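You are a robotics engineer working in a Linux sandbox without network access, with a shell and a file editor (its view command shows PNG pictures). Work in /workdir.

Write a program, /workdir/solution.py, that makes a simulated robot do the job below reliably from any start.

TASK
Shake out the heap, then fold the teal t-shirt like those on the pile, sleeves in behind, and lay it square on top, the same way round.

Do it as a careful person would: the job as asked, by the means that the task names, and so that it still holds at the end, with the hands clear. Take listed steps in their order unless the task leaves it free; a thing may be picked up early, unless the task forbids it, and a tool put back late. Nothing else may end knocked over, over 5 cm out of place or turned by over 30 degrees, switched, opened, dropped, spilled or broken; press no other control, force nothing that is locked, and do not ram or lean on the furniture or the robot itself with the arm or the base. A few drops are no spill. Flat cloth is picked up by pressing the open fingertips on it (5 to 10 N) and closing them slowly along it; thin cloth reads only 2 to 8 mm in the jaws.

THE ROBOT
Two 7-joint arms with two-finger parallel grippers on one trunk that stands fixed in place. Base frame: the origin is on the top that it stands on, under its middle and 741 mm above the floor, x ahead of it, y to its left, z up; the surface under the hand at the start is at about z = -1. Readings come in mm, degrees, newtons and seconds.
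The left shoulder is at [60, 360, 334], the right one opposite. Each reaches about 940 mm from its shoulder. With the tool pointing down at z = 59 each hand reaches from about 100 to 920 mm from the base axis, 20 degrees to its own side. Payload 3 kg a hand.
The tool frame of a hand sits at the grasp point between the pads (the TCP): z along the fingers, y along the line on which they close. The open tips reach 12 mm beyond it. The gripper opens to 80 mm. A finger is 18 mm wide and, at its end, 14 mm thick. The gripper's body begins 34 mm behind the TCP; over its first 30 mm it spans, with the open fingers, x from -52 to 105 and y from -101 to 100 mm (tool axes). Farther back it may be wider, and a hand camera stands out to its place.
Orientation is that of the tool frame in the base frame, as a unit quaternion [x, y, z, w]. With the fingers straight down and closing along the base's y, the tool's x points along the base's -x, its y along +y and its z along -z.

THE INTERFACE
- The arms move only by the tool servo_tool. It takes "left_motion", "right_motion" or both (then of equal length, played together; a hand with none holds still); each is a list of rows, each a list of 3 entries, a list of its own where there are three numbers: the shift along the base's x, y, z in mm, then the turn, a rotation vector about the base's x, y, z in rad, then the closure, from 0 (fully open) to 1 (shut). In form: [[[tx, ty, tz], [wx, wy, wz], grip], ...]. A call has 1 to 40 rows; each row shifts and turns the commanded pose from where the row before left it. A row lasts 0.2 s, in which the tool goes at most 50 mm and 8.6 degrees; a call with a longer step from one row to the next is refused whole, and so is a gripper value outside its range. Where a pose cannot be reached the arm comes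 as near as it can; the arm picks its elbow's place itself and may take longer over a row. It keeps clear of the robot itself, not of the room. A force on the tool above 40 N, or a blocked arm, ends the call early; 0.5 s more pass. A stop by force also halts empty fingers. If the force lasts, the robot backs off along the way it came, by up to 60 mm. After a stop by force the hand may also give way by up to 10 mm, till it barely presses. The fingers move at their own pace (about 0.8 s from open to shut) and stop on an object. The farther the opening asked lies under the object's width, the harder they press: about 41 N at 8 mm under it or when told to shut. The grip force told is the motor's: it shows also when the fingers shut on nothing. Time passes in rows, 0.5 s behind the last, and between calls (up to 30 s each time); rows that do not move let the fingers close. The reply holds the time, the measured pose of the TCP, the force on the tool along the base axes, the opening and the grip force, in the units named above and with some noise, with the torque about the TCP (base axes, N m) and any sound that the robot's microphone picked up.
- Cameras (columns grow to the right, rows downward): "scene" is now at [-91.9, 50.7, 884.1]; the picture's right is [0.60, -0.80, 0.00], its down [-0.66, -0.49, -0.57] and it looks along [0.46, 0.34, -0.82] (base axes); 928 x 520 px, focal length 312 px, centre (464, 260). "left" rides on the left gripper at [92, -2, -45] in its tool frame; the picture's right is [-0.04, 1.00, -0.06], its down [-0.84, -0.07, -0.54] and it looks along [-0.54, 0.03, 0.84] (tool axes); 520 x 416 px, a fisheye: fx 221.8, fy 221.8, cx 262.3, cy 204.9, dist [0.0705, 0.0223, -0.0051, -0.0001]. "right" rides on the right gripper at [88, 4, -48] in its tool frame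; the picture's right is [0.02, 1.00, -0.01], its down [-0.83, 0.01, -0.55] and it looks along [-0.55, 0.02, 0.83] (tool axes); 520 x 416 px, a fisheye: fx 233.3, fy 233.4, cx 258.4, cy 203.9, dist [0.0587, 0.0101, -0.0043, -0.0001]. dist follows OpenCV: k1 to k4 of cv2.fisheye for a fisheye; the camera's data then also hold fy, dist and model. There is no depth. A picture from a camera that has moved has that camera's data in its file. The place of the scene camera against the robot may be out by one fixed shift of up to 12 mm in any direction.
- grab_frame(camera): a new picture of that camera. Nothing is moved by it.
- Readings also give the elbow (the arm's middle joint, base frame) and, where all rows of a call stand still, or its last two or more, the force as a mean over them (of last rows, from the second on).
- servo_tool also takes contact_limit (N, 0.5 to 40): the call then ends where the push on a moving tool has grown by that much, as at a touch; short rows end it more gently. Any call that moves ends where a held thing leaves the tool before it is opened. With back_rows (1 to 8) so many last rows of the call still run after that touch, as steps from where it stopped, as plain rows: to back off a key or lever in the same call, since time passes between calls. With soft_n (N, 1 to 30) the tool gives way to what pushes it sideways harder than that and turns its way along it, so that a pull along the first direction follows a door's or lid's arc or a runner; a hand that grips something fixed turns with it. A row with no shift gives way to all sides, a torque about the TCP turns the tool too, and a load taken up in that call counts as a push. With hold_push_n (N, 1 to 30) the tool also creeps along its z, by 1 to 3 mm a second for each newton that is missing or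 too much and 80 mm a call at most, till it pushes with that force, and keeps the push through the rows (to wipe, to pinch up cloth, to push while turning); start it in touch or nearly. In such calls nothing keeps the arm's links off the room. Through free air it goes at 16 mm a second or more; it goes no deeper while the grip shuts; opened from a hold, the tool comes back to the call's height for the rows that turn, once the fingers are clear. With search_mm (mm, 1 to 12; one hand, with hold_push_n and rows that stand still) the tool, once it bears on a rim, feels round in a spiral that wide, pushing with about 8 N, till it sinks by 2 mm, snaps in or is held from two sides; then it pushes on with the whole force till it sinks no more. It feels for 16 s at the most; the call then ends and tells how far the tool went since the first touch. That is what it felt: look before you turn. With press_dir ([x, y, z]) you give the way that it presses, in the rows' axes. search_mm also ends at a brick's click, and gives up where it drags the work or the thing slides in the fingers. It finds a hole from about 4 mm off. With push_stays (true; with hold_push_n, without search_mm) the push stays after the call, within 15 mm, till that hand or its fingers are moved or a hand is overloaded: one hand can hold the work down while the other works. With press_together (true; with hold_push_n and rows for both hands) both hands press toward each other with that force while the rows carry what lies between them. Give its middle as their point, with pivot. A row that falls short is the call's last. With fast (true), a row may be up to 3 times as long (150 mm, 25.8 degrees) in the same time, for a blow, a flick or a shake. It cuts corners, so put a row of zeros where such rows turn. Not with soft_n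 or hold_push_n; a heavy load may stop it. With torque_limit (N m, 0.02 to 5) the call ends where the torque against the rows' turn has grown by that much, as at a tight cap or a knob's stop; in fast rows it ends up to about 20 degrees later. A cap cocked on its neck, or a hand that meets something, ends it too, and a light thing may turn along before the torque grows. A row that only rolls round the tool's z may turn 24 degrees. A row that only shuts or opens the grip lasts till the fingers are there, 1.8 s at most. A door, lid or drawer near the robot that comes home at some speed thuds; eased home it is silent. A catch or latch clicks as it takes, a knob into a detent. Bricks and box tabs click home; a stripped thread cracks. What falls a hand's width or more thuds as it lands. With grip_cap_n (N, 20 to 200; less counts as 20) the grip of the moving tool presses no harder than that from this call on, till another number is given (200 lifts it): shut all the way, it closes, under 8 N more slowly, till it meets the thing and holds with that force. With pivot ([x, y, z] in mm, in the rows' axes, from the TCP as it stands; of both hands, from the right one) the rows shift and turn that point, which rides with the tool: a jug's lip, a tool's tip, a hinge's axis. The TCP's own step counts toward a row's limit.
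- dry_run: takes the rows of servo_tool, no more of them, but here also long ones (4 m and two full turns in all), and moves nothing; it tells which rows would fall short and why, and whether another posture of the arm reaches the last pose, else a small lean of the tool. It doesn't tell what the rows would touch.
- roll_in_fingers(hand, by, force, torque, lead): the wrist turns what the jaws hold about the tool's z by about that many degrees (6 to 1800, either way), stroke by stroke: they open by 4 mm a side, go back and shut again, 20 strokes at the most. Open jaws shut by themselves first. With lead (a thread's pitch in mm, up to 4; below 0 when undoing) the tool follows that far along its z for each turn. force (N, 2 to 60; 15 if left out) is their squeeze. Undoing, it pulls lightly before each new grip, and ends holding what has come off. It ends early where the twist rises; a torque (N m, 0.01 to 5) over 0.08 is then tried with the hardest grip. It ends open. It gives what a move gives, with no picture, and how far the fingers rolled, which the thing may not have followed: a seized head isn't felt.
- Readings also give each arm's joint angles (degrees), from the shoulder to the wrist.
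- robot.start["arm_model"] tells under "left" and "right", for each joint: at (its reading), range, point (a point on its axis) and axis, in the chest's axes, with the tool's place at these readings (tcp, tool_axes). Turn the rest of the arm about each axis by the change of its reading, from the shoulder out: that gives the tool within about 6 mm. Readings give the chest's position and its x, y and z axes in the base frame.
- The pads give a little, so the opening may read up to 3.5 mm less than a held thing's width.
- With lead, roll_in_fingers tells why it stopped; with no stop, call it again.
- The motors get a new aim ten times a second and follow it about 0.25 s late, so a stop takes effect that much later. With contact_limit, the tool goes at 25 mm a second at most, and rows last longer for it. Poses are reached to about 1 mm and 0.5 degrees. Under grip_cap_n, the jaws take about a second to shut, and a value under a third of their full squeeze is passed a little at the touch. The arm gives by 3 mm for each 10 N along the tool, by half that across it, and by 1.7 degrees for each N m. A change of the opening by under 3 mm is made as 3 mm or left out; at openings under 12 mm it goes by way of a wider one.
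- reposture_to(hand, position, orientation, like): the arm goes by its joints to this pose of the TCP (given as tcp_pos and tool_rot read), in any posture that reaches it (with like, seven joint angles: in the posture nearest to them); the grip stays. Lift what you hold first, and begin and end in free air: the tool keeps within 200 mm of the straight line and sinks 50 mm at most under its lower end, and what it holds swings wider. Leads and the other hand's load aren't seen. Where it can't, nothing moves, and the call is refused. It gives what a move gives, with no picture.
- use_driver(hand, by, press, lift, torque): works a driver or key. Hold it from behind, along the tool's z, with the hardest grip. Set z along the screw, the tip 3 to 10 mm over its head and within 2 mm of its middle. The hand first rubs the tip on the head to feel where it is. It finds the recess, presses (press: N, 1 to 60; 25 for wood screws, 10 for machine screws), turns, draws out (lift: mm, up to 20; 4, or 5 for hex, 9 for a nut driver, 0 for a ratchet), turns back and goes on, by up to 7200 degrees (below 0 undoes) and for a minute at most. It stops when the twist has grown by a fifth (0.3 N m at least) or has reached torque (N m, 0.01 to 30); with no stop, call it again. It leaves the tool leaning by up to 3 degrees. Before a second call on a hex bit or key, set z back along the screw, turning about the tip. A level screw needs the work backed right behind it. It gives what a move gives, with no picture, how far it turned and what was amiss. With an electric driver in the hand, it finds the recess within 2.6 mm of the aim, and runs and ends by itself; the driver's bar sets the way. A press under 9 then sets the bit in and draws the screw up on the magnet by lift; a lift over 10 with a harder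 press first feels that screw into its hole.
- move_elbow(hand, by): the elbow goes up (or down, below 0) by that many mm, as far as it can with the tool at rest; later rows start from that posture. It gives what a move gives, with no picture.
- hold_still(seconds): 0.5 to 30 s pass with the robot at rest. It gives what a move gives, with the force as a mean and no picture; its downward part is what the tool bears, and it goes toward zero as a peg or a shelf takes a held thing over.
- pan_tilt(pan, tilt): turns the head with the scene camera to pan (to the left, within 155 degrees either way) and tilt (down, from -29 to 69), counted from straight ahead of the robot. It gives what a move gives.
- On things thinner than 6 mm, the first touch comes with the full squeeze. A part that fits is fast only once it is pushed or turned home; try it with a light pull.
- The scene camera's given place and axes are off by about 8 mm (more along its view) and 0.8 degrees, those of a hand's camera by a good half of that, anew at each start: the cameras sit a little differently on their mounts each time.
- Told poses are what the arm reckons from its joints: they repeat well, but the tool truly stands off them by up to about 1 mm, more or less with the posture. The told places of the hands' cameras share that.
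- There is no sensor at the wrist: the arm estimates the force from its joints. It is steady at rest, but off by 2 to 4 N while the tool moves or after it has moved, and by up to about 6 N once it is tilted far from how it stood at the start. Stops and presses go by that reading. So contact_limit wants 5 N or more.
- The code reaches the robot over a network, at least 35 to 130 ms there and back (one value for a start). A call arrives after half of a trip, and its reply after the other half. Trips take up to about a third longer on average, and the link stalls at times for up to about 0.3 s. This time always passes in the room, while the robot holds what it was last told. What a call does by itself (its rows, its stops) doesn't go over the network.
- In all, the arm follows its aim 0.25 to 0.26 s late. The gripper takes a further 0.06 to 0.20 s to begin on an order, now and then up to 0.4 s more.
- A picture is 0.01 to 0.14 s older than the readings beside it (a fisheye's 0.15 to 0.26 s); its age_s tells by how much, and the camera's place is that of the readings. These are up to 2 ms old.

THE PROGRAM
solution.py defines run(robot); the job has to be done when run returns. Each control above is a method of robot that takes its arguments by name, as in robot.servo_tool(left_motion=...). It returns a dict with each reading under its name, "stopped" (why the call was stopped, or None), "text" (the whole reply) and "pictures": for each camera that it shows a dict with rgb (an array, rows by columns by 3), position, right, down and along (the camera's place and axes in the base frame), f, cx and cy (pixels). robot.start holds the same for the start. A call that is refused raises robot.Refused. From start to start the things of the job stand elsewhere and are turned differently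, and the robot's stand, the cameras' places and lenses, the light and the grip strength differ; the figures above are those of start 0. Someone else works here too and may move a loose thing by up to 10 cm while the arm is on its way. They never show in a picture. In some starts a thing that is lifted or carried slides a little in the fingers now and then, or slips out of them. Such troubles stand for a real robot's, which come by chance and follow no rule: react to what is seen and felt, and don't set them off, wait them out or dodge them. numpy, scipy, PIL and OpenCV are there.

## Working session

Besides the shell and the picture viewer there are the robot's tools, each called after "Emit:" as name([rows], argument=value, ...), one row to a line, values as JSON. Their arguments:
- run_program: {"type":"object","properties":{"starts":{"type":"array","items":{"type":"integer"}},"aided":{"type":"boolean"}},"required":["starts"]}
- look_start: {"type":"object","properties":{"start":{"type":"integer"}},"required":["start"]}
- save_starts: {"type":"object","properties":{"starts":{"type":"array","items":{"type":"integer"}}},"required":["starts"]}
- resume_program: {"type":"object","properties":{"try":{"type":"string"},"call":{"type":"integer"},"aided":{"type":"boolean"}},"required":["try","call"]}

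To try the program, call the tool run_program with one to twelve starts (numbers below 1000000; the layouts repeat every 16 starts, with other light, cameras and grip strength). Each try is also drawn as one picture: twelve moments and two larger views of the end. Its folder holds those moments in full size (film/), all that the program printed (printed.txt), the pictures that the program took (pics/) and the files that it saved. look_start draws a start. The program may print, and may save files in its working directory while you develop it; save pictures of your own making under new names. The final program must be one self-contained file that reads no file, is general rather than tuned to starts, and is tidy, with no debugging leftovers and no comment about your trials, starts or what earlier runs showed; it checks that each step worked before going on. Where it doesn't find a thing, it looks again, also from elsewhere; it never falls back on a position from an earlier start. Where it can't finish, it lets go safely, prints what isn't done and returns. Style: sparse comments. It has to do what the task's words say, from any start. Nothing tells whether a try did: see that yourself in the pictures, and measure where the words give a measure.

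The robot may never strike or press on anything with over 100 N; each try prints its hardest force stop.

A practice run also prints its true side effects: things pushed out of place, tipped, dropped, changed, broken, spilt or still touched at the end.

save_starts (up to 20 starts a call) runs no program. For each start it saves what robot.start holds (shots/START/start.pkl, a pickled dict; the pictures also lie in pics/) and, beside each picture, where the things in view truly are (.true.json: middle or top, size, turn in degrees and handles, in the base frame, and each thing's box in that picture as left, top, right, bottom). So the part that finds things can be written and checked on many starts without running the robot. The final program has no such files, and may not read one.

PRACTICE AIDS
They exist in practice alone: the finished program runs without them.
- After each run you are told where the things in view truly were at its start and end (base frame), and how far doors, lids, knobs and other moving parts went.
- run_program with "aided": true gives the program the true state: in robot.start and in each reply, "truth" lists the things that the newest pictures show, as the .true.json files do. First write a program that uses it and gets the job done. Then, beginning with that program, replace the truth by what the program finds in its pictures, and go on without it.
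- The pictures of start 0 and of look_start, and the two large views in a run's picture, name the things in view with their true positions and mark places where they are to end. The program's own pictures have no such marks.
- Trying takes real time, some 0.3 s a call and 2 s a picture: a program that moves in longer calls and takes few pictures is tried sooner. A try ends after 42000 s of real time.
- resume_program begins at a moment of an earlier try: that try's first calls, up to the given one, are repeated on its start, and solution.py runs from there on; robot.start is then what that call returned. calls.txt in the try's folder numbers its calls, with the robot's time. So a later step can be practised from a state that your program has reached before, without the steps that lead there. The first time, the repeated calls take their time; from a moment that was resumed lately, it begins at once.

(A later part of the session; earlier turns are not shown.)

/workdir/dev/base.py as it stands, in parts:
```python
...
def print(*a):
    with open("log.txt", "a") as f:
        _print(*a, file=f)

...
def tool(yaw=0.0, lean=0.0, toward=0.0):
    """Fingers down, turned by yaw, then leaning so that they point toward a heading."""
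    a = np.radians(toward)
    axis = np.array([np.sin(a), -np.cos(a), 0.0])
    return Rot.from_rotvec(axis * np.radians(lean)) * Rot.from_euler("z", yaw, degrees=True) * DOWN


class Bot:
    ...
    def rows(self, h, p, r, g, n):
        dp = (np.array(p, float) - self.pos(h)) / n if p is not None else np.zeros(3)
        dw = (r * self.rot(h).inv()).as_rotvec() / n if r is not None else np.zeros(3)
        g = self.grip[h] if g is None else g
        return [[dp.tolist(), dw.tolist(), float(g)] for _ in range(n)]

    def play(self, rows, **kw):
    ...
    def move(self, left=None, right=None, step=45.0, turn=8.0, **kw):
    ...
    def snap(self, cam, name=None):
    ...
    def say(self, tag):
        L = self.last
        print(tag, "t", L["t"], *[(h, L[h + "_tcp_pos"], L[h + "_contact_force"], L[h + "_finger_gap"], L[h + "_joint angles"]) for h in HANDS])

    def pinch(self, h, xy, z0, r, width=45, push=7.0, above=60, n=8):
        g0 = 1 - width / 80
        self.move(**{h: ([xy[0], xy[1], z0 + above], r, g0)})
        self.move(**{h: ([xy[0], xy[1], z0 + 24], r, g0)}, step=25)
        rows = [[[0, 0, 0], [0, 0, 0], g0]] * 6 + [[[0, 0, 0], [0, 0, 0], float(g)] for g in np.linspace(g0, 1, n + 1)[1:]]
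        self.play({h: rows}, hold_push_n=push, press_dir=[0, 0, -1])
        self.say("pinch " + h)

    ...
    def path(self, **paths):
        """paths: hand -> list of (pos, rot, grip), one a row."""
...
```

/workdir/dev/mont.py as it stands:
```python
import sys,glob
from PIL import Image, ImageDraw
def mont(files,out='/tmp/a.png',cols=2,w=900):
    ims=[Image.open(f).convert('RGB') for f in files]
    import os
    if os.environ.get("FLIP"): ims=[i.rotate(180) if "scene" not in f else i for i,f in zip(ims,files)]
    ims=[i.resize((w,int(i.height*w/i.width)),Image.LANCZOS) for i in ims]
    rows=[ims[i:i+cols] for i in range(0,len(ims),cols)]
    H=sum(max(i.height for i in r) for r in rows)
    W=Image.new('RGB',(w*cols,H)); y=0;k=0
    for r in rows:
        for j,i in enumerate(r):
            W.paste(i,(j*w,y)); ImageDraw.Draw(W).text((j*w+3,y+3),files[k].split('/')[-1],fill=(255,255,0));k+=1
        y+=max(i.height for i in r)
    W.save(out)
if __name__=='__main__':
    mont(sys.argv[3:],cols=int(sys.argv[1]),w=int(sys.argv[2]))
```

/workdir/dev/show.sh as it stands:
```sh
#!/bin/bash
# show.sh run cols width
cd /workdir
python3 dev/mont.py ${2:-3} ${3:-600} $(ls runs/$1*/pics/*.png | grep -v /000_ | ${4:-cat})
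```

```bash
cd /workdir; FLIP=1 dev/show.sh 032 4 480 "tail -8"; cat runs/032_start0/log.txt | sed "s/('right.*//; s/'name': 'teal t-shirt', //" | cut -c1-360; tail -22 runs/032_start0/calls.txt | tr '\n' ';'
```

```text
  stopped: stopped in row 8 (left hand): the force on the tool changed by as much as was asked; the commanded pose now lies on the row's line, as far along as the tool got
low t 203.2 ('left', [297.2, -25.6, 18.5], [1.6, -0.6, -0.1], 74.2, [62.5, 25.6, -3.4, 139.1, -6.1, 22.8, 68.1]) 
   truth 1 {'centre': [321.0, 31.0, 12.0], 'corners': [[226.0, -59.0, 9.0], [429.0, -45.0, 20.0], [420.0, 115.0, 12.0], [206.0, 110.0, 6.0]], 'top_z': 42.0, 'own_corners': [[223.0, 96.0, 9.0], [242.0, -26.0, 7.0], [310.0, 1.0, 13.0], [281.0, -17.0, 31.0]], 'lies_open': 0.26, 'neck': [211.0, 35.0, 1.0]}
pinch t 208.3 ('left', [297.4, -24.3, 23.5], [0.1, -1.0, 2.6], 10.1, [62.8, 24.7, -3.7, 139.5, -6.4, 23.3, 68.4]) 
up t 211.6 ('left', [401.2, 40.8, 250.4], [0.3, -0.7, -0.5], 9.7, [54.0, -7.5, -10.9, 140.1, -1.8, 47.2, 47.4]) 
   truth 2 {'centre': [420.0, 41.0, 182.0], 'corners': [[307.0, 16.0, 103.0], [494.0, -26.0, 205.0], [513.0, 78.0, 121.0], [323.0, 51.0, 124.0]], 'top_z': 277.0, 'own_corners': [[326.0, 26.0, 115.0], [346.0, 46.0, 233.0], [419.0, 46.0, 239.0], [388.0, 45.0, 266.0]], 'lies_open': 0.1, 'neck': [330.0, 4.0, 149.0]}
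   truth 3 {'centre': [407.0, 56.0, 181.0], 'corners': [[361.0, -45.0, 116.0], [384.0, -59.0, 106.0], [495.0, 101.0, 201.0], [404.0, 157.0, 120.0]], 'top_z': 277.0, 'own_corners': [[384.0, -39.0, 116.0], [380.0, -13.0, 238.0], [402.0, 59.0, 239.0], [389.0, 30.0, 266.0]], 'lies_open': 0.1, 'neck': [407.0, -42.0, 151.0]}
carry t 226.8 ('left', [0.3, 630.9, 299.9], [2.0, -2.3, -2.6], 9.5, [-38.7, -84.2, -52.1, 160.9, -52.2, 95.9, -28.1]) 
   truth 4 {'centre': [-48.0, 567.0, 184.0], 'corners': [[-140.0, 535.0, 129.0], [-140.0, 495.0, 109.0], [43.0, 536.0, 198.0], [21.0, 640.0, 122.0]], 'top_z': 281.0, 'own_corners': [[-127.0, 510.0, 119.0], [-117.0, 541.0, 243.0], [-47.0, 572.0, 243.0], [-77.0, 559.0, 270.0]], 'lies_open': 0.1, 'neck': [-120.0, 500.0, 156.0]}
go t 231.0 ('left', [-63.0, 560.3, 254.7], [3.1, 0.1, -1.6], 9.4, [-66.7, -91.1, -55.0, 171.4, -55.4, 96.3, -48.4]) 
   truth 5 {'centre': [-48.0, 567.0, 184.0], 'corners': [[-140.0, 535.0, 129.0], [-140.0, 495.0, 109.0], [43.0, 537.0, 198.0], [20.0, 640.0, 122.0]], 'top_z': 281.0, 'own_corners': [[-127.0, 510.0, 119.0], [-117.0, 541.0, 243.0], [-47.0, 572.0, 243.0], [-77.0, 559.0, 270.0]], 'lies_open': 0.1, 'neck': [-120.0, 500.0, 155.0]}
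go t 233.2 ('left', [-127.1, 670.9, 64.3], [1.9, -1.4, 3.0], 9.4, [-36.7, -62.8, -103.3, 153.8, -88.8, 59.9, -40.6]) 
   truth 6 {'centre': [-98.0, 651.0, 54.0], 'corners': [[-187.0, 658.0, 54.0], [-180.0, 557.0, 36.0], [5.0, 630.0, 63.0], [-21.0, 708.0, 50.0]], 'top_z': 105.0, 'own_corners': [[-166.0, 573.0, 50.0], [-180.0, 651.0, 53.0], [-112.0, 683.0, 53.0], [-141.0, 670.0, 80.0]], 'lies_open': 0.16, 'neck': [-167.0, 573.0, 60.0]}
go t 236.7 ('left', [-137.9, 691.4, 155.6], [1.3, -1.9, -0.8], 55.6, [-41.8, -62.6, -85.9, 152.1, -73.0, 67.8, -46.7]) 
   truth 7 {'centre': [-99.0, 651.0, 55.0], 'corners': [[-189.0, 666.0, 59.0], [-160.0, 548.0, 44.0], [6.0, 629.0, 60.0], [-21.0, 708.0, 51.0]], 'top_z': 104.0, 'own_corners': [[-165.0, 571.0, 45.0], [-184.0, 654.0, 44.0], [-122.0, 703.0, 51.0], [-155.0, 733.0, 10.0]], 'lies_open': 0.18, 'neck': [-166.0, 567.0, 57.0]}
   truth 8 {'centre': [-99.0, 651.0, 55.0], 'corners': [[-189.0, 666.0, 59.0], [-160.0, 548.0, 44.0], [6.0, 629.0, 60.0], [-21.0, 708.0, 51.0]], 'top_z': 104.0, 'own_corners': [[-165.0, 571.0, 45.0], [-184.0, 654.0, 44.0], [-122.0, 703.0, 51.0], [-155.0, 733.0, 10.0]], 'lies_open': 0.18, 'neck': [-166.0, 567.0, 57.0]}
449.8046612739563
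136 214.2 s servo_tool;137 214.4 s grab_frame;138 216.4 s servo_tool;139 217.8 s servo_tool;140 219.9 s servo_tool;141 222.6 s servo_tool;142 224.4 s servo_tool;143 226.8 s servo_tool;144 228.4 s servo_tool;145 230.1 s hold_still;146 230.2 s grab_frame;147 231.0 s servo_tool;148 231.1 s grab_frame;149 233.2 s servo_tool;150 233.3 s grab_frame;151 234.5 s servo_tool;152 236.7 s servo_tool;153 239.1 s servo_tool;154 239.2 s grab_frame;155 241.4 s servo_tool;156 244.2 s servo_tool;157 244.3 s grab_frame;
```

View /tmp/a.png

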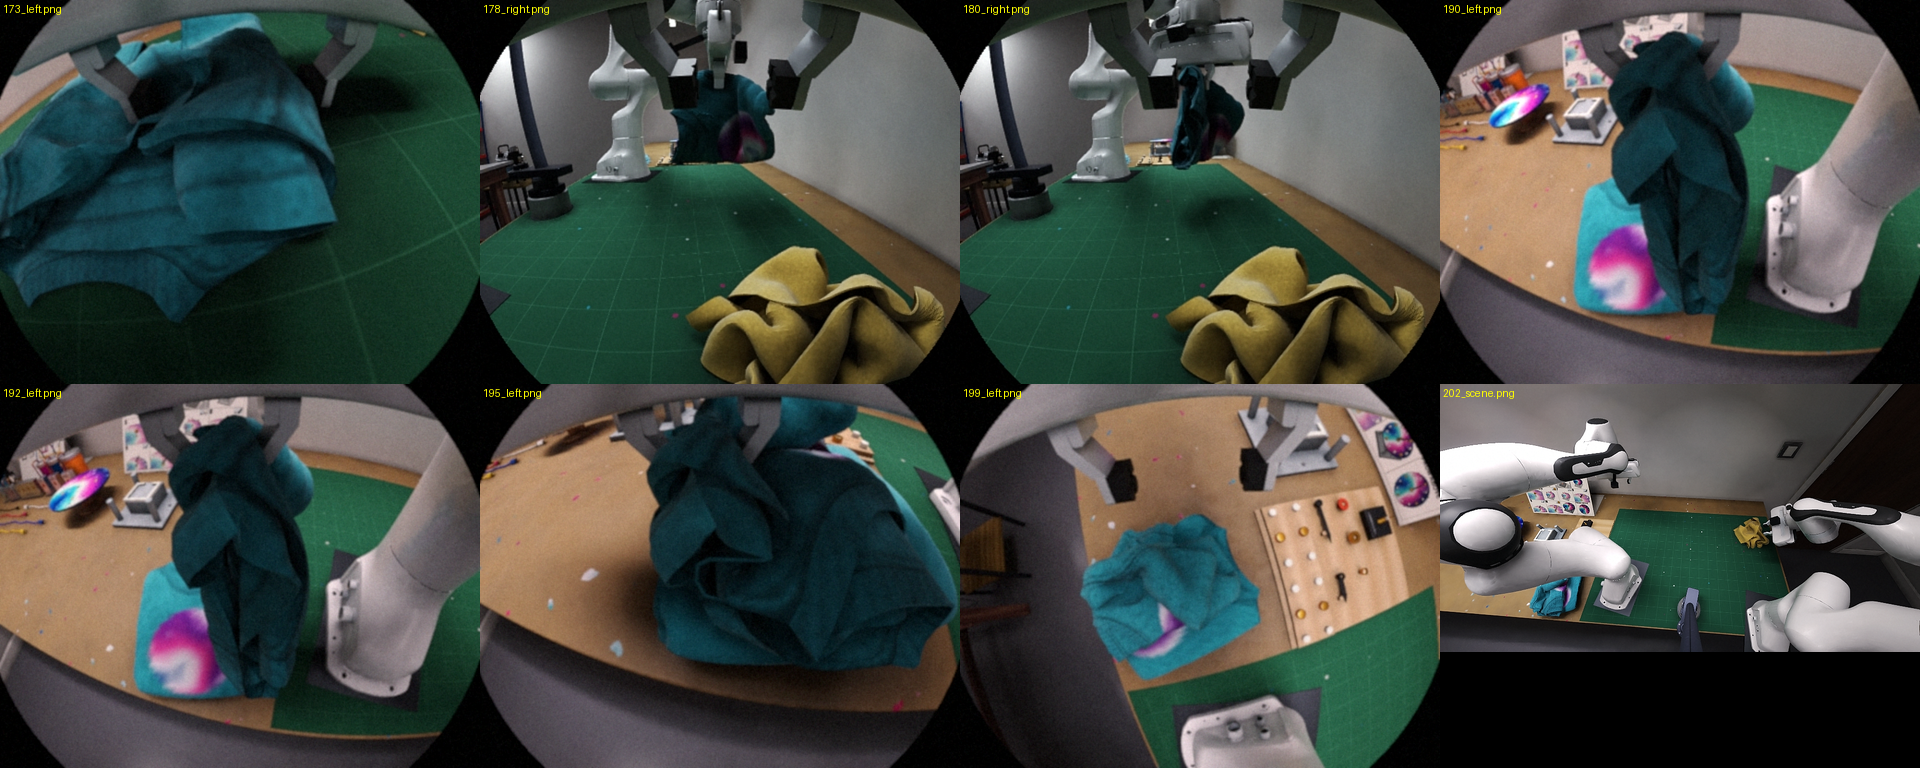

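```bash
cd /workdir; cat > dev/e27.py <<'EOF'

def run(robot):
    b = Bot(robot)
    a = np.radians(25.6)
    e = np.array([-np.sin(a), np.cos(a)])
    C = np.array([-87, 622.]) - 15 * np.array([np.cos(a), np.sin(a)])
    def go(*pts):
        b.path(left=[([*(C + s * e), 36 + z], tool(25.6, l, 295.6), None) for s, z, l in pts])
        b.say("go")
    b.move(left=([0, 640, 280], tool(25.6, 20, 295.6)), step=35)
    b.move(left=([*(C - 85 * e), 215], tool(25.6, 28, 295.6)), step=25)
    b.say("above")
    b.snap("left")
    go((-85, 150, 28), (-75, 140, 28), (-55, 134, 28), (-30, 128, 30), (-5, 116, 32))
    b.snap("left")
    go((20, 98, 35), (38, 78, 38), (50, 58, 40), (56, 40, 40))
    b.snap("left")
    b.move(left=(None, None, .4))
    go((72, 45, 40), (95, 55, 40), (110, 100, 30))
    b.snap("left")
    b.move(left=([-40, 700, 220], tool(90, 30, 270)))
    b.snap("left")
EOF
cat dev/base.py dev/e27.py > solution.py
```

```text
(no output)
```

Emit:
resume_program(try="032_start0", call=142, aided=true)

```text
start 0: the program ran to its end; ended at 240 s after 12 calls; force stops 0; side effects: none; picture: runs/033_start0/film.png
truly, at the start (base frame, mm): teal t-shirt middle [365.0, 460.0, 31.0], its own corners (two of the hem, then the upper outer ends) [[289.0, 437.0, 0.0], [357.0, 462.0, 0.0], [436.0, 376.0, 0.0], [294.0, 522.0, 0.0]], the middle of its top edge [451.0, 458.0, 4.0], 21% lying open; centre cap middle [239.0, 645.0, 18.0], turned 101.0 degrees; clock movement middle [296.0, 733.0, 31.0], turned -79.0 degrees; hour hand middle [192.0, 622.0, 16.0], turned -169.0 degrees; hour marker middle [158.0, 558.0, 15.0], turned 101.0 degrees; dial nut middle [227.0, 704.0, 16.0], turned 101.0 degrees; quarter marker middle [150.0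, 598.0, 15.0], turned 101.0 degrees; clock parts board middle [214.0, 671.0, 8.0], turned -79.0 degrees; yellow towel middle [488.0, -278.0, 23.0], its own corners [[384.0, -259.0, 21.0], [464.0, -347.0, 0.0], [582.0, -244.0, 0.0], [415.0, -225.0, 0.0]], 19% lying open; hour marker middle [143.0, 637.0, 15.0], turned 101.0 degrees; hour marker middle [117.0, 550.0, 15.0], turned 101.0 degrees
truly, at the end (base frame, mm): teal t-shirt middle [-85.0, 618.0, 55.0], its own corners (two of the hem, then the upper outer ends) [[-153.0, 517.0, 46.0], [-177.0, 646.0, 45.0], [-109.0, 674.0, 49.0], [-154.0, 694.0, 44.0]], the middle of its top edge [-166.0, 551.0, 48.0], 22% lying open; yellow towel middle [488.0, -278.0, 23.0], its own corners [[384.0, -259.0, 21.0], [464.0, -347.0, 0.0], [582.0, -244.0, 0.0], [415.0, -225.0, 0.0]], 19% lying open; folded teal t-shirt middle [-76.0, 629.0, 28.0]; folded teal t-shirt middle [-73.0, 637.0, 8.0]; quarter marker middle [86.0, 708.0, 15.0], turned 101.0 degrees; hour marker middle [79.0, 747.0, 15.0], turned 101.0 degrees; hour marker middle [94.0, 668.0, 15.0], turned 101.0 degrees; hour marker middle [101.0, 629.0, 15.0], turned 101.0 degrees; quarter marker middle [128.0, 715.0, 15.0], turned 101.0 degrees; hour marker middle [120.0, 755.0, 15.0], turned 101.0 degrees; hour marker middle [135.0, 676.0, 15.0], turned 101.0 degrees; quarter marker middle [109.0, 590.0, 15.0], turned 101.0 degrees; hour marker middle [143.0, 637.0, 15.0], turned 101.0 degrees; quarter marker middle [150.0, 598.0, 15.0], turned 101.0 degrees; minute hand middle [171.0, 733.0, 16.0], turned -169.0 degrees; hour marker middle [117.0, 550.0, 15.0], turned 101.0 degrees
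```

```bash
cd /workdir; FLIP=1 dev/show.sh 033 3 600 "tail -5"; cat runs/033_start0/log.txt | sed "s/('right.*//; s/'name': 'teal t-shirt', //" | cut -c1-360; tail -12 runs/033_start0/calls.txt | tr '\n' ';'
```

```text
above t 228.6 ('left', [-63.8, 538.2, 215.3], [1.8, 1.0, 0.0], 9.2, [-52.5, -82.9, -71.1, 160.0, -49.6, 109.3, -42.6]) 
   truth 1 {'centre': [-45.0, 537.0, 147.0], 'corners': [[-126.0, 521.0, 230.0], [-138.0, 457.0, 78.0], [46.0, 511.0, 169.0], [13.0, 610.0, 86.0]], 'top_z': 240.0, 'own_corners': [[-125.0, 472.0, 87.0], [-115.0, 516.0, 200.0], [-45.0, 544.0, 203.0], [-80.0, 543.0, 227.0]], 'lies_open': 0.1, 'neck': [-124.0, 474.0, 124.0]}
go t 231.1 ('left', [-98.4, 611.2, 151.4], [2.1, -2.9, -1.2], 9.2, [-35.0, -78.4, -87.4, 146.0, -58.3, 104.1, -42.4]) 
   truth 2 {'centre': [-68.0, 584.0, 95.0], 'corners': [[-174.0, 565.0, 103.0], [-164.0, 493.0, 44.0], [39.0, 578.0, 45.0], [-2.0, 644.0, 101.0]], 'top_z': 176.0, 'own_corners': [[-146.0, 505.0, 48.0], [-150.0, 588.0, 136.0], [-80.0, 616.0, 139.0], [-115.0, 617.0, 162.0]], 'lies_open': 0.16, 'neck': [-155.0, 537.0, 67.0]}
go t 232.7 ('left', [-125.3, 665.0, 76.4], [1.5, -1.8, 1.2], 9.2, [-18.4, -79.6, -101.4, 129.0, -61.0, 103.6, -45.4]) 
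   truth 3 {'centre': [-84.0, 617.0, 60.0], 'corners': [[-190.0, 652.0, 86.0], [-171.0, 506.0, 47.0], [30.0, 591.0, 59.0], [-26.0, 687.0, 49.0]], 'top_z': 116.0, 'own_corners': [[-154.0, 520.0, 47.0], [-176.0, 641.0, 59.0], [-106.0, 669.0, 64.0], [-143.0, 672.0, 85.0]], 'lies_open': 0.2, 'neck': [-166.0, 553.0, 48.0]}
go t 236.2 ('left', [-147.9, 715.9, 135.9], [2.2, -1.3, -2.2], 48.1, [-17.7, -77.4, -92.8, 126.2, -61.0, 102.1, -46.4]) 
   truth 4 {'centre': [-85.0, 618.0, 55.0], 'corners': [[-196.0, 672.0, 54.0], [-170.0, 504.0, 46.0], [30.0, 591.0, 59.0], [-36.0, 689.0, 51.0]], 'top_z': 115.0, 'own_corners': [[-153.0, 517.0, 46.0], [-177.0, 646.0, 45.0], [-109.0, 674.0, 49.0], [-154.0, 694.0, 44.0]], 'lies_open': 0.22, 'neck': [-166.0, 551.0, 48.0]}
   truth 5 {'centre': [-85.0, 618.0, 55.0], 'corners': [[-196.0, 672.0, 54.0], [-170.0, 504.0, 46.0], [30.0, 591.0, 59.0], [-36.0, 689.0, 51.0]], 'top_z': 115.0, 'own_corners': [[-153.0, 517.0, 46.0], [-177.0, 646.0, 45.0], [-109.0, 674.0, 49.0], [-154.0, 694.0, 44.0]], 'lies_open': 0.22, 'neck': [-166.0, 551.0, 48.0]}
143 226.8 s servo_tool;144 228.6 s servo_tool;145 228.7 s grab_frame;146 231.1 s servo_tool;147 231.2 s grab_frame;148 232.7 s servo_tool;149 232.8 s grab_frame;150 234.0 s servo_tool;151 236.2 s servo_tool;152 236.3 s grab_frame;153 239.5 s servo_tool;154 239.6 s grab_frame;
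```

View /tmp/a.png

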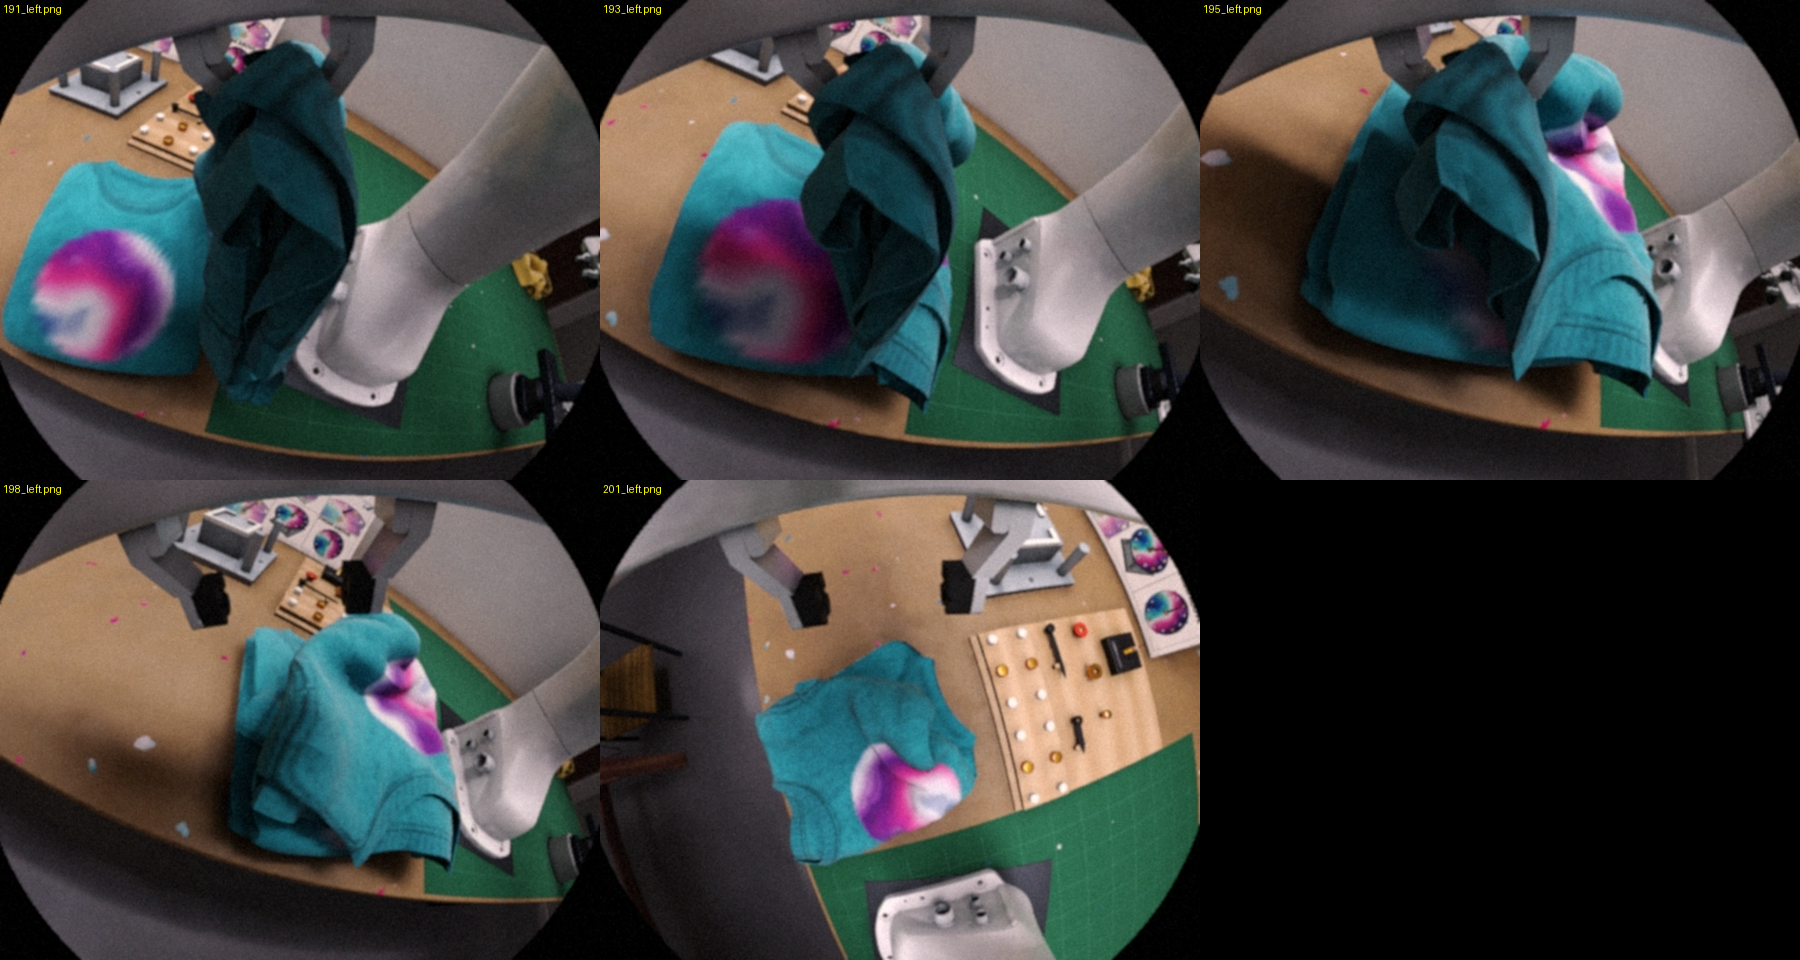

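```bash
cd /workdir; cat > dev/e28.py <<'EOF'

def run(robot):
    b = Bot(robot)
    a = np.radians(25.6)
    f, e = np.array([np.cos(a), np.sin(a)]), np.array([-np.sin(a), np.cos(a)])
    C = np.array([-87, 622.])
    R = tool(70, 20, 250)
    def go(*pts):
        b.path(left=[([*(C + t * f + s * e), 36 + z], R, None) for t, s, z in pts])
        b.say("go")
    b.last = robot.reposture_to(hand="left", position=[*(C - 30 * e + 10 * f), 170], orientation=R.as_quat().tolist(), like=[-115, -10, 0, 160, 0, 60, -45])
    b.move(left=(None, None, .6))
    go((10, -30, 90), (10, -30, 52))
    b.snap("left")
    go(*[(10 + k, -30 + k, 52 + .0 * k) for k in range(15, 125, 15)])
    b.snap("left")
    go((110, 70, 100))
    b.move(left=([-100, 690, 240], tool(115, 30, 295)))
    b.snap("left")
EOF
cat dev/base.py dev/e28.py > solution.py
```

```text
(no output)
```

Emit:
resume_program(try="033_start0", call=154, aided=true)

```text
start 0: the program ran to its end; ended at 252 s after 9 calls; force stops 0; side effects: none; picture: runs/034_start0/film.png
truly, at the start (base frame, mm): teal t-shirt middle [365.0, 460.0, 31.0], its own corners (two of the hem, then the upper outer ends) [[289.0, 437.0, 0.0], [357.0, 462.0, 0.0], [436.0, 376.0, 0.0], [294.0, 522.0, 0.0]], the middle of its top edge [451.0, 458.0, 4.0], 21% lying open; centre cap middle [239.0, 645.0, 18.0], turned 101.0 degrees; clock movement middle [296.0, 733.0, 31.0], turned -79.0 degrees; hour hand middle [192.0, 622.0, 16.0], turned -169.0 degrees; hour marker middle [158.0, 558.0, 15.0], turned 101.0 degrees; dial nut middle [227.0, 704.0, 16.0], turned 101.0 degrees; quarter marker middle [150.0, 598.0, 15.0], turned 101.0 degrees; clock parts board middle [214.0, 671.0, 8.0], turned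 -79.0 degrees; yellow towel middle [488.0, -278.0, 23.0], its own corners [[384.0, -259.0, 21.0], [464.0, -347.0, 0.0], [582.0, -244.0, 0.0], [415.0, -225.0, 0.0]], 19% lying open; hour marker middle [143.0, 637.0, 15.0], turned 101.0 degrees; hour marker middle [117.0, 550.0, 15.0], turned 101.0 degrees
truly, at the end (base frame, mm): teal t-shirt middle [-85.0, 625.0, 52.0], its own corners (two of the hem, then the upper outer ends) [[-155.0, 521.0, 46.0], [-179.0, 651.0, 48.0], [-109.0, 674.0, 48.0], [-155.0, 694.0, 41.0]], the middle of its top edge [-168.0, 555.0, 42.0], 24% lying open; yellow towel middle [488.0, -278.0, 23.0], its own corners [[384.0, -259.0, 21.0], [464.0, -347.0, 0.0], [582.0, -244.0, 0.0], [415.0, -225.0, 0.0]], 19% lying open; folded teal t-shirt middle [-76.0, 629.0, 28.0]; folded teal t-shirt middle [-73.0, 637.0, 8.0]; quarter marker middle [86.0, 708.0, 15.0], turned 101.0 degrees; hour marker middle [79.0, 747.0, 15.0], turned 101.0 degrees; hour marker middle [94.0, 668.0, 15.0], turned 101.0 degrees; hour marker middle [101.0, 629.0, 15.0], turned 101.0 degrees; quarter marker middle [128.0, 715.0, 15.0], turned 101.0 degrees; hour marker middle [120.0, 755.0, 15.0], turned 101.0 degrees; quarter marker middle [109.0, 590.0, 15.0], turned 101.0 degrees; hour marker middle [135.0, 676.0, 15.0], turned 101.0 degrees; hour marker middle [143.0, 637.0, 15.0], turned 101.0 degrees; hour marker middle [117.0, 550.0, 15.0], turned 101.0 degrees; quarter marker middle [150.0, 598.0, 15.0], turned 101.0 degrees; minute hand middle [171.0, 733.0, 16.0], turned -169.0 degrees
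```

```bash
cd /workdir; FLIP=1 dev/show.sh 034 3 600 "tail -3"; cat runs/034_start0/log.txt | sed "s/('right.*//; s/'name': 'teal t-shirt', //" | cut -c1-360; tail -2 runs/034_start0/calls.txt | tr '\n' ';'
```

```text
go t 245.6 ('left', [-64.4, 600.1, 88.1], [2.0, -0.7, 0.9], 32.0, [-115.3, -4.7, 1.8, 168.3, -24.9, 33.9, -20.5]) 
   truth 1 {'centre': [-85.0, 618.0, 55.0], 'corners': [[-196.0, 673.0, 54.0], [-170.0, 504.0, 46.0], [30.0, 591.0, 59.0], [-36.0, 689.0, 50.0]], 'top_z': 115.0, 'own_corners': [[-153.0, 517.0, 46.0], [-177.0, 646.0, 45.0], [-109.0, 674.0, 49.0], [-154.0, 694.0, 44.0]], 'lies_open': 0.22, 'neck': [-166.0, 551.0, 48.0]}
go t 247.9 ('left', [-9.2, 758.6, 87.4], [0.9, -1.4, 0.8], 32.0, [-108.4, 12.7, 10.6, 142.5, -16.5, 44.0, -13.9]) 
   truth 2 {'centre': [-85.0, 625.0, 52.0], 'corners': [[-196.0, 680.0, 46.0], [-173.0, 510.0, 47.0], [25.0, 583.0, 60.0], [-4.0, 716.0, 63.0]], 'top_z': 79.0, 'own_corners': [[-155.0, 521.0, 46.0], [-179.0, 651.0, 48.0], [-109.0, 674.0, 48.0], [-155.0, 694.0, 41.0]], 'lies_open': 0.24, 'neck': [-168.0, 555.0, 42.0]}
go t 249.8 ('left', [-17.3, 732.7, 136.1], [1.5, 1.2, -1.6], 32.0, [-108.8, 1.8, 10.2, 147.5, -12.8, 48.9, -18.7]) 
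   truth 3 {'centre': [-85.0, 625.0, 52.0], 'corners': [[-196.0, 680.0, 46.0], [-173.0, 510.0, 47.0], [25.0, 583.0, 60.0], [-4.0, 716.0, 63.0]], 'top_z': 79.0, 'own_corners': [[-155.0, 521.0, 46.0], [-179.0, 651.0, 48.0], [-109.0, 674.0, 48.0], [-155.0, 694.0, 41.0]], 'lies_open': 0.24, 'neck': [-168.0, 555.0, 42.0]}
162 251.6 s servo_tool;163 251.7 s grab_frame;
```

View /tmp/a.png

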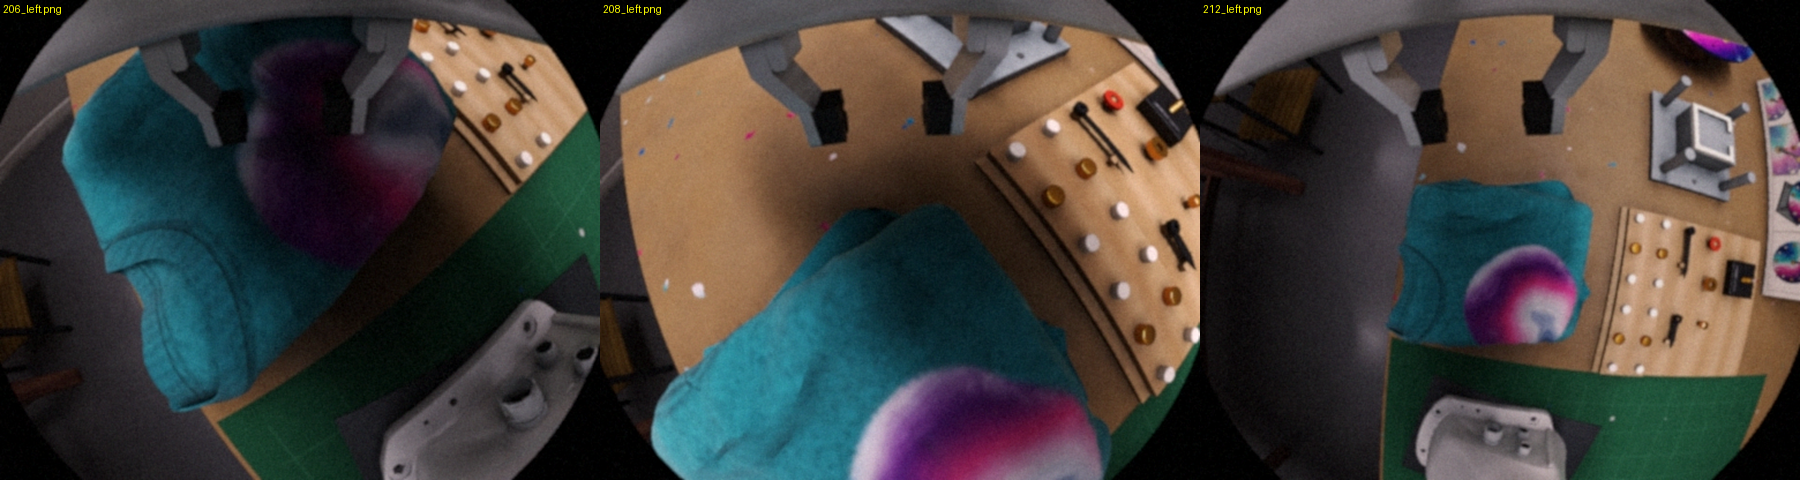

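```bash
cd /workdir; cat > dev/e29.py <<'EOF'

def side_grip(b, edge, inward, yaw, z0, w):
    """edge: xy of the outer finger's face."""
    n = np.array([np.cos(np.radians(inward)), np.sin(np.radians(inward))])
    def pose(gap, tilt, lift=0.0):
        t = np.radians(tilt)
        return [*(np.array(edge) + n * (w / 2 - 12 * np.sin(t))), z0 + 1.5 + 12 * np.cos(t) + (gap / 2 + 14) * np.sin(t) + lift], tool(yaw, tilt, inward), 1 - gap / 80
    b.move(left=pose(w, 14, 60))
    b.move(left=pose(w, 14, 10), step=20)
    b.move(left=pose(w, 14), step=5)
    b.say("down")
    f0 = b.last["left_contact_force"][2]
    for tilt in range(11, -1, -1):
        b.play({"left": b.rows("left", *pose(w, tilt), 1)})
        b.say(f"tilt {tilt}")
        print("   moment", b.last["left_moment"])
        if b.last["left_contact_force"][2] - f0 > 8:
            break
    dh = (w + 14) * np.sin(np.radians(tilt))
    way = []
    for gap in np.linspace(w, 0, 10)[1:]:
        g = max(gap, 16)
        t = np.arcsin(dh / (max(g, 40) + 14))
        p, r, _ = pose(g, np.degrees(t), dh - (g + 14) * np.sin(t))
        way.append((p, r, 1 - gap / 80))
    b.path(left=way + [way[-1]])
    b.say("pinch")


def run(robot):
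    b = Bot(robot)
    side_grip(b, [297, -60], 93, 3, -1, 66)
    b.snap("left")
    b.path(left=[([297, y, z], None, None) for y, z in ((-27, 50), (-15, 85), (5, 115), (26, 135))])
    b.move(left=([400, 40, 220], tool(3)), step=25)
    b.say("up")
    b.snap("right")
    b.move(left=([400, 40, 220], tool(-67)))
    b.snap("right")
    b.snap("left")
EOF
cat dev/base.py dev/e29.py > solution.py; sed -n 126,128p runs/032_start0/calls.txt
```

```text
126 195.8 s reposture_to
127 198.2 s reposture_to
128 199.7 s servo_tool
```

Emit:
resume_program(try="032_start0", call=127, aided=true)

```text
start 0: the program ran to its end; ended at 217 s after 19 calls; force stops 0; side effects: class tee is still touched; picture: runs/035_start0/film.png
truly, at the start (base frame, mm): teal t-shirt middle [365.0, 460.0, 31.0], its own corners (two of the hem, then the upper outer ends) [[289.0, 437.0, 0.0], [357.0, 462.0, 0.0], [436.0, 376.0, 0.0], [294.0, 522.0, 0.0]], the middle of its top edge [451.0, 458.0, 4.0], 21% lying open; centre cap middle [239.0, 645.0, 18.0], turned 101.0 degrees; clock movement middle [296.0, 733.0, 31.0], turned -79.0 degrees; hour hand middle [192.0, 622.0, 16.0], turned -169.0 degrees; hour marker middle [158.0, 558.0, 15.0], turned 101.0 degrees; dial nut middle [227.0, 704.0, 16.0], turned 101.0 degrees; quarter marker middle [150.0, 598.0, 15.0], turned 101.0 degrees; clock parts board middle [214.0, 671.0, 8.0], turned -79.0 degrees; yellow towel middle [488.0, -278.0, 23.0], its own corners [[384.0, -259.0, 21.0], [464.0, -347.0, 0.0], [582.0, -244.0, 0.0], [415.0, -225.0, 0.0]], 19% lying open; hour marker middle [143.0, 637.0, 15.0], turned 101.0 degrees; hour marker middle [117.0, 550.0, 15.0], turned 101.0 degrees
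truly, at the end (base frame, mm): teal t-shirt middle [408.0, 24.0, 143.0], its own corners (two of the hem, then the upper outer ends) [[351.0, 104.0, 77.0], [385.0, 93.0, 192.0], [416.0, 29.0, 195.0], [399.0, 51.0, 222.0]], the middle of its top edge [345.0, 101.0, 125.0], 10% lying open; yellow towel middle [488.0, -278.0, 23.0], its own corners [[384.0, -259.0, 21.0], [464.0, -347.0, 0.0], [582.0, -244.0, 0.0], [415.0, -225.0, 0.0]], 19% lying open
```

```bash
cd /workdir; FLIP=1 dev/show.sh 035 2 700 "tail -4"; cat runs/035_start0/log.txt | sed "s/('right.*//; s/'name': 'teal t-shirt', //" | cut -c1-360; tail -2 runs/035_start0/calls.txt | tr '\n' ';'
```

```text
down t 201.4 ('left', [295.3, -30.3, 24.6], [-0.1, -1.4, 0.4], 66.1, [63.0, 26.0, -2.8, 135.0, -9.6, 32.0, 72.1]) 
tilt 11 t 202.2 ('left', [295.0, -29.4, 20.6], [1.6, 0.0, -0.1], 66.1, [62.1, 25.8, -2.4, 137.2, -9.1, 26.8, 71.3]) 
   moment [-0.25, 0.09, -0.06]
tilt 10 t 203.1 ('left', [295.9, -28.9, 20.9], [1.7, -0.3, -0.2], 66.1, [61.3, 25.7, -1.9, 137.5, -8.5, 26.3, 70.4]) 
   moment [0.05, 0.01, -0.07]
tilt 9 t 203.9 ('left', [295.3, -28.7, 19.8], [0.4, -0.3, 0.5], 66.1, [61.1, 25.6, -1.9, 138.4, -8.4, 23.9, 70.4]) 
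   moment [-0.03, -0.05, -0.19]
tilt 8 t 204.7 ('left', [295.6, -29.1, 19.0], [0.7, 0.6, 0.7], 66.1, [60.4, 25.7, -1.3, 138.5, -7.8, 23.4, 69.6]) 
   moment [-0.04, 0.01, -0.05]
tilt 7 t 205.5 ('left', [295.2, -28.1, 18.3], [1.4, -0.3, 3.7], 66.1, [60.2, 25.5, -1.3, 139.6, -7.8, 21.2, 69.5]) 
   moment [-0.01, 0.04, -0.04]
tilt 6 t 206.3 ('left', [295.4, -28.2, 17.9], [0.4, -0.8, 2.3], 66.1, [59.4, 25.5, -0.7, 140.1, -7.2, 19.9, 68.7]) 
   moment [0.15, 0.0, -0.25]
tilt 5 t 207.3 ('left', [295.3, -28.5, 17.6], [1.9, 0.3, 5.4], 66.1, [58.8, 25.5, -0.2, 140.5, -6.8, 18.6, 68.2]) 
   moment [0.26, 0.08, -0.09]
tilt 4 t 208.2 ('left', [295.6, -28.4, 17.5], [-0.6, -1.2, 9.7], 66.2, [58.7, 25.4, -0.2, 141.2, -6.9, 17.1, 68.1]) 
   moment [0.58, -0.09, -0.15]
  stopped: stopped in row 5 (left hand): the held thing left the tool; the commanded pose is now the measured one
pinch t 210.2 ('left', [295.7, -27.8, 19.3], [0.9, -1.0, 2.8], 29.3, [59.1, 25.3, -0.5, 140.1, -6.9, 20.2, 68.7]) 
   truth 1 {'centre': [321.0, 22.0, 12.0], 'corners': [[234.0, -66.0, 22.0], [430.0, -51.0, 21.0], [415.0, 109.0, 14.0], [206.0, 99.0, 5.0]], 'top_z': 41.0, 'own_corners': [[223.0, 83.0, 8.0], [244.0, -36.0, 11.0], [313.0, -11.0, 7.0], [284.0, -15.0, 23.0]], 'lies_open': 0.25, 'neck': [212.0, 23.0, 1.0]}
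up t 213.7 ('left', [399.7, 39.4, 220.9], [0.1, -0.9, -2.1], 8.8, [49.0, -4.4, -5.6, 142.1, -0.9, 41.9, 47.0]) 
   truth 2 {'centre': [420.0, 42.0, 146.0], 'corners': [[310.0, -2.0, 76.0], [508.0, -5.0, 168.0], [504.0, 96.0, 78.0], [312.0, 31.0, 81.0]], 'top_z': 244.0, 'own_corners': [[326.0, 15.0, 77.0], [344.0, 39.0, 193.0], [415.0, 50.0, 197.0], [388.0, 42.0, 223.0]], 'lies_open': 0.1, 'neck': [326.0, 6.0, 126.0]}
   truth 3 {'centre': [409.0, 24.0, 143.0], 'corners': [[339.0, 119.0, 75.0], [382.0, -69.0, 160.0], [484.0, -41.0, 85.0], [372.0, 127.0, 80.0]], 'top_z': 243.0, 'own_corners': [[359.0, 109.0, 76.0], [385.0, 93.0, 192.0], [416.0, 29.0, 195.0], [399.0, 51.0, 222.0]], 'lies_open': 0.1, 'neck': [345.0, 101.0, 125.0]}
   truth 4 {'centre': [408.0, 24.0, 143.0], 'corners': [[331.0, 113.0, 76.0], [384.0, -69.0, 159.0], [486.0, -38.0, 84.0], [363.0, 123.0, 81.0]], 'top_z': 243.0, 'own_corners': [[351.0, 104.0, 76.0], [385.0, 93.0, 192.0], [416.0, 29.0, 195.0], [399.0, 51.0, 222.0]], 'lies_open': 0.1, 'neck': [344.0, 100.0, 125.0]}
145 216.4 s grab_frame;146 216.6 s grab_frame;
```

View /tmp/a.png

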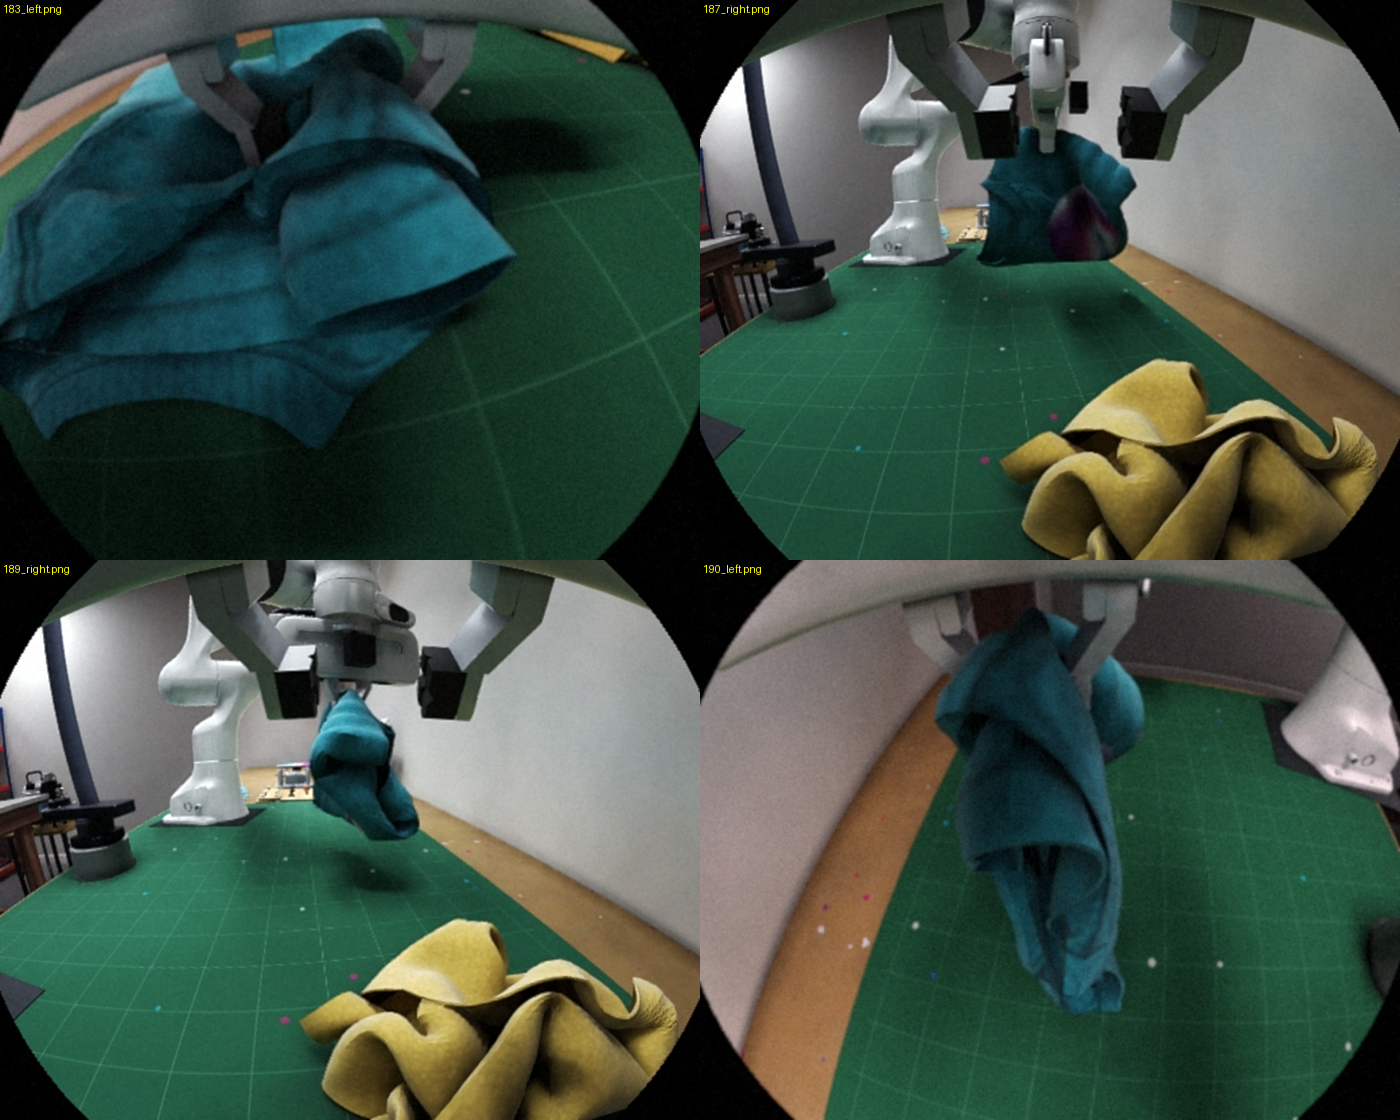

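```bash
cd /workdir; cat > dev/e30.py <<'EOF'

def run(robot):
    b = Bot(robot)
    b.pinch("left", [312, -7], 4, tool(3, 2, 93), width=66, push=10, above=80, n=8)
    b.snap("left")
    b.path(left=[([312, y, z], None, None) for y, z in ((-7, 50), (0, 85), (15, 115), (30, 135))])
    b.move(left=([400, 40, 200], tool(3)), step=25)
    b.say("up")
    b.snap("right")
    b.move(left=([400, 40, 200], tool(-67)))
    b.snap("right")
    b.snap("left")
EOF
cat dev/base.py dev/e30.py > solution.py
```

```text
(no output)
```

Emit:
resume_program(try="032_start0", call=127, aided=true)

```text
start 0: the program ran to its end; ended at 210 s after 10 calls; force stops 0; side effects: class tee is still touched; picture: runs/036_start0/film.png
truly, at the start (base frame, mm): teal t-shirt middle [365.0, 460.0, 31.0], its own corners (two of the hem, then the upper outer ends) [[289.0, 437.0, 0.0], [357.0, 462.0, 0.0], [436.0, 376.0, 0.0], [294.0, 522.0, 0.0]], the middle of its top edge [451.0, 458.0, 4.0], 21% lying open; centre cap middle [239.0, 645.0, 18.0], turned 101.0 degrees; clock movement middle [296.0, 733.0, 31.0], turned -79.0 degrees; hour hand middle [192.0, 622.0, 16.0], turned -169.0 degrees; hour marker middle [158.0, 558.0, 15.0], turned 101.0 degrees; dial nut middle [227.0, 704.0, 16.0], turned 101.0 degrees; quarter marker middle [150.0, 598.0, 15.0], turned 101.0 degrees; clock parts board middle [214.0, 671.0, 8.0], turned -79.0 degrees; yellow towel middle [488.0, -278.0, 23.0], its own corners [[384.0, -259.0, 21.0], [464.0, -347.0, 0.0], [582.0, -244.0, 0.0], [415.0, -225.0, 0.0]], 19% lying open; hour marker middle [143.0, 637.0, 15.0], turned 101.0 degrees; hour marker middle [117.0, 550.0, 15.0], turned 101.0 degrees
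truly, at the end (base frame, mm): teal t-shirt middle [407.0, 35.0, 146.0], its own corners (two of the hem, then the upper outer ends) [[357.0, 116.0, 85.0], [372.0, 99.0, 177.0], [403.0, 40.0, 201.0], [395.0, 64.0, 230.0]], the middle of its top edge [366.0, 120.0, 122.0], 11% lying open; yellow towel middle [488.0, -278.0, 23.0], its own corners [[384.0, -259.0, 21.0], [464.0, -347.0, 0.0], [582.0, -244.0, 0.0], [415.0, -225.0, 0.0]], 19% lying open
```

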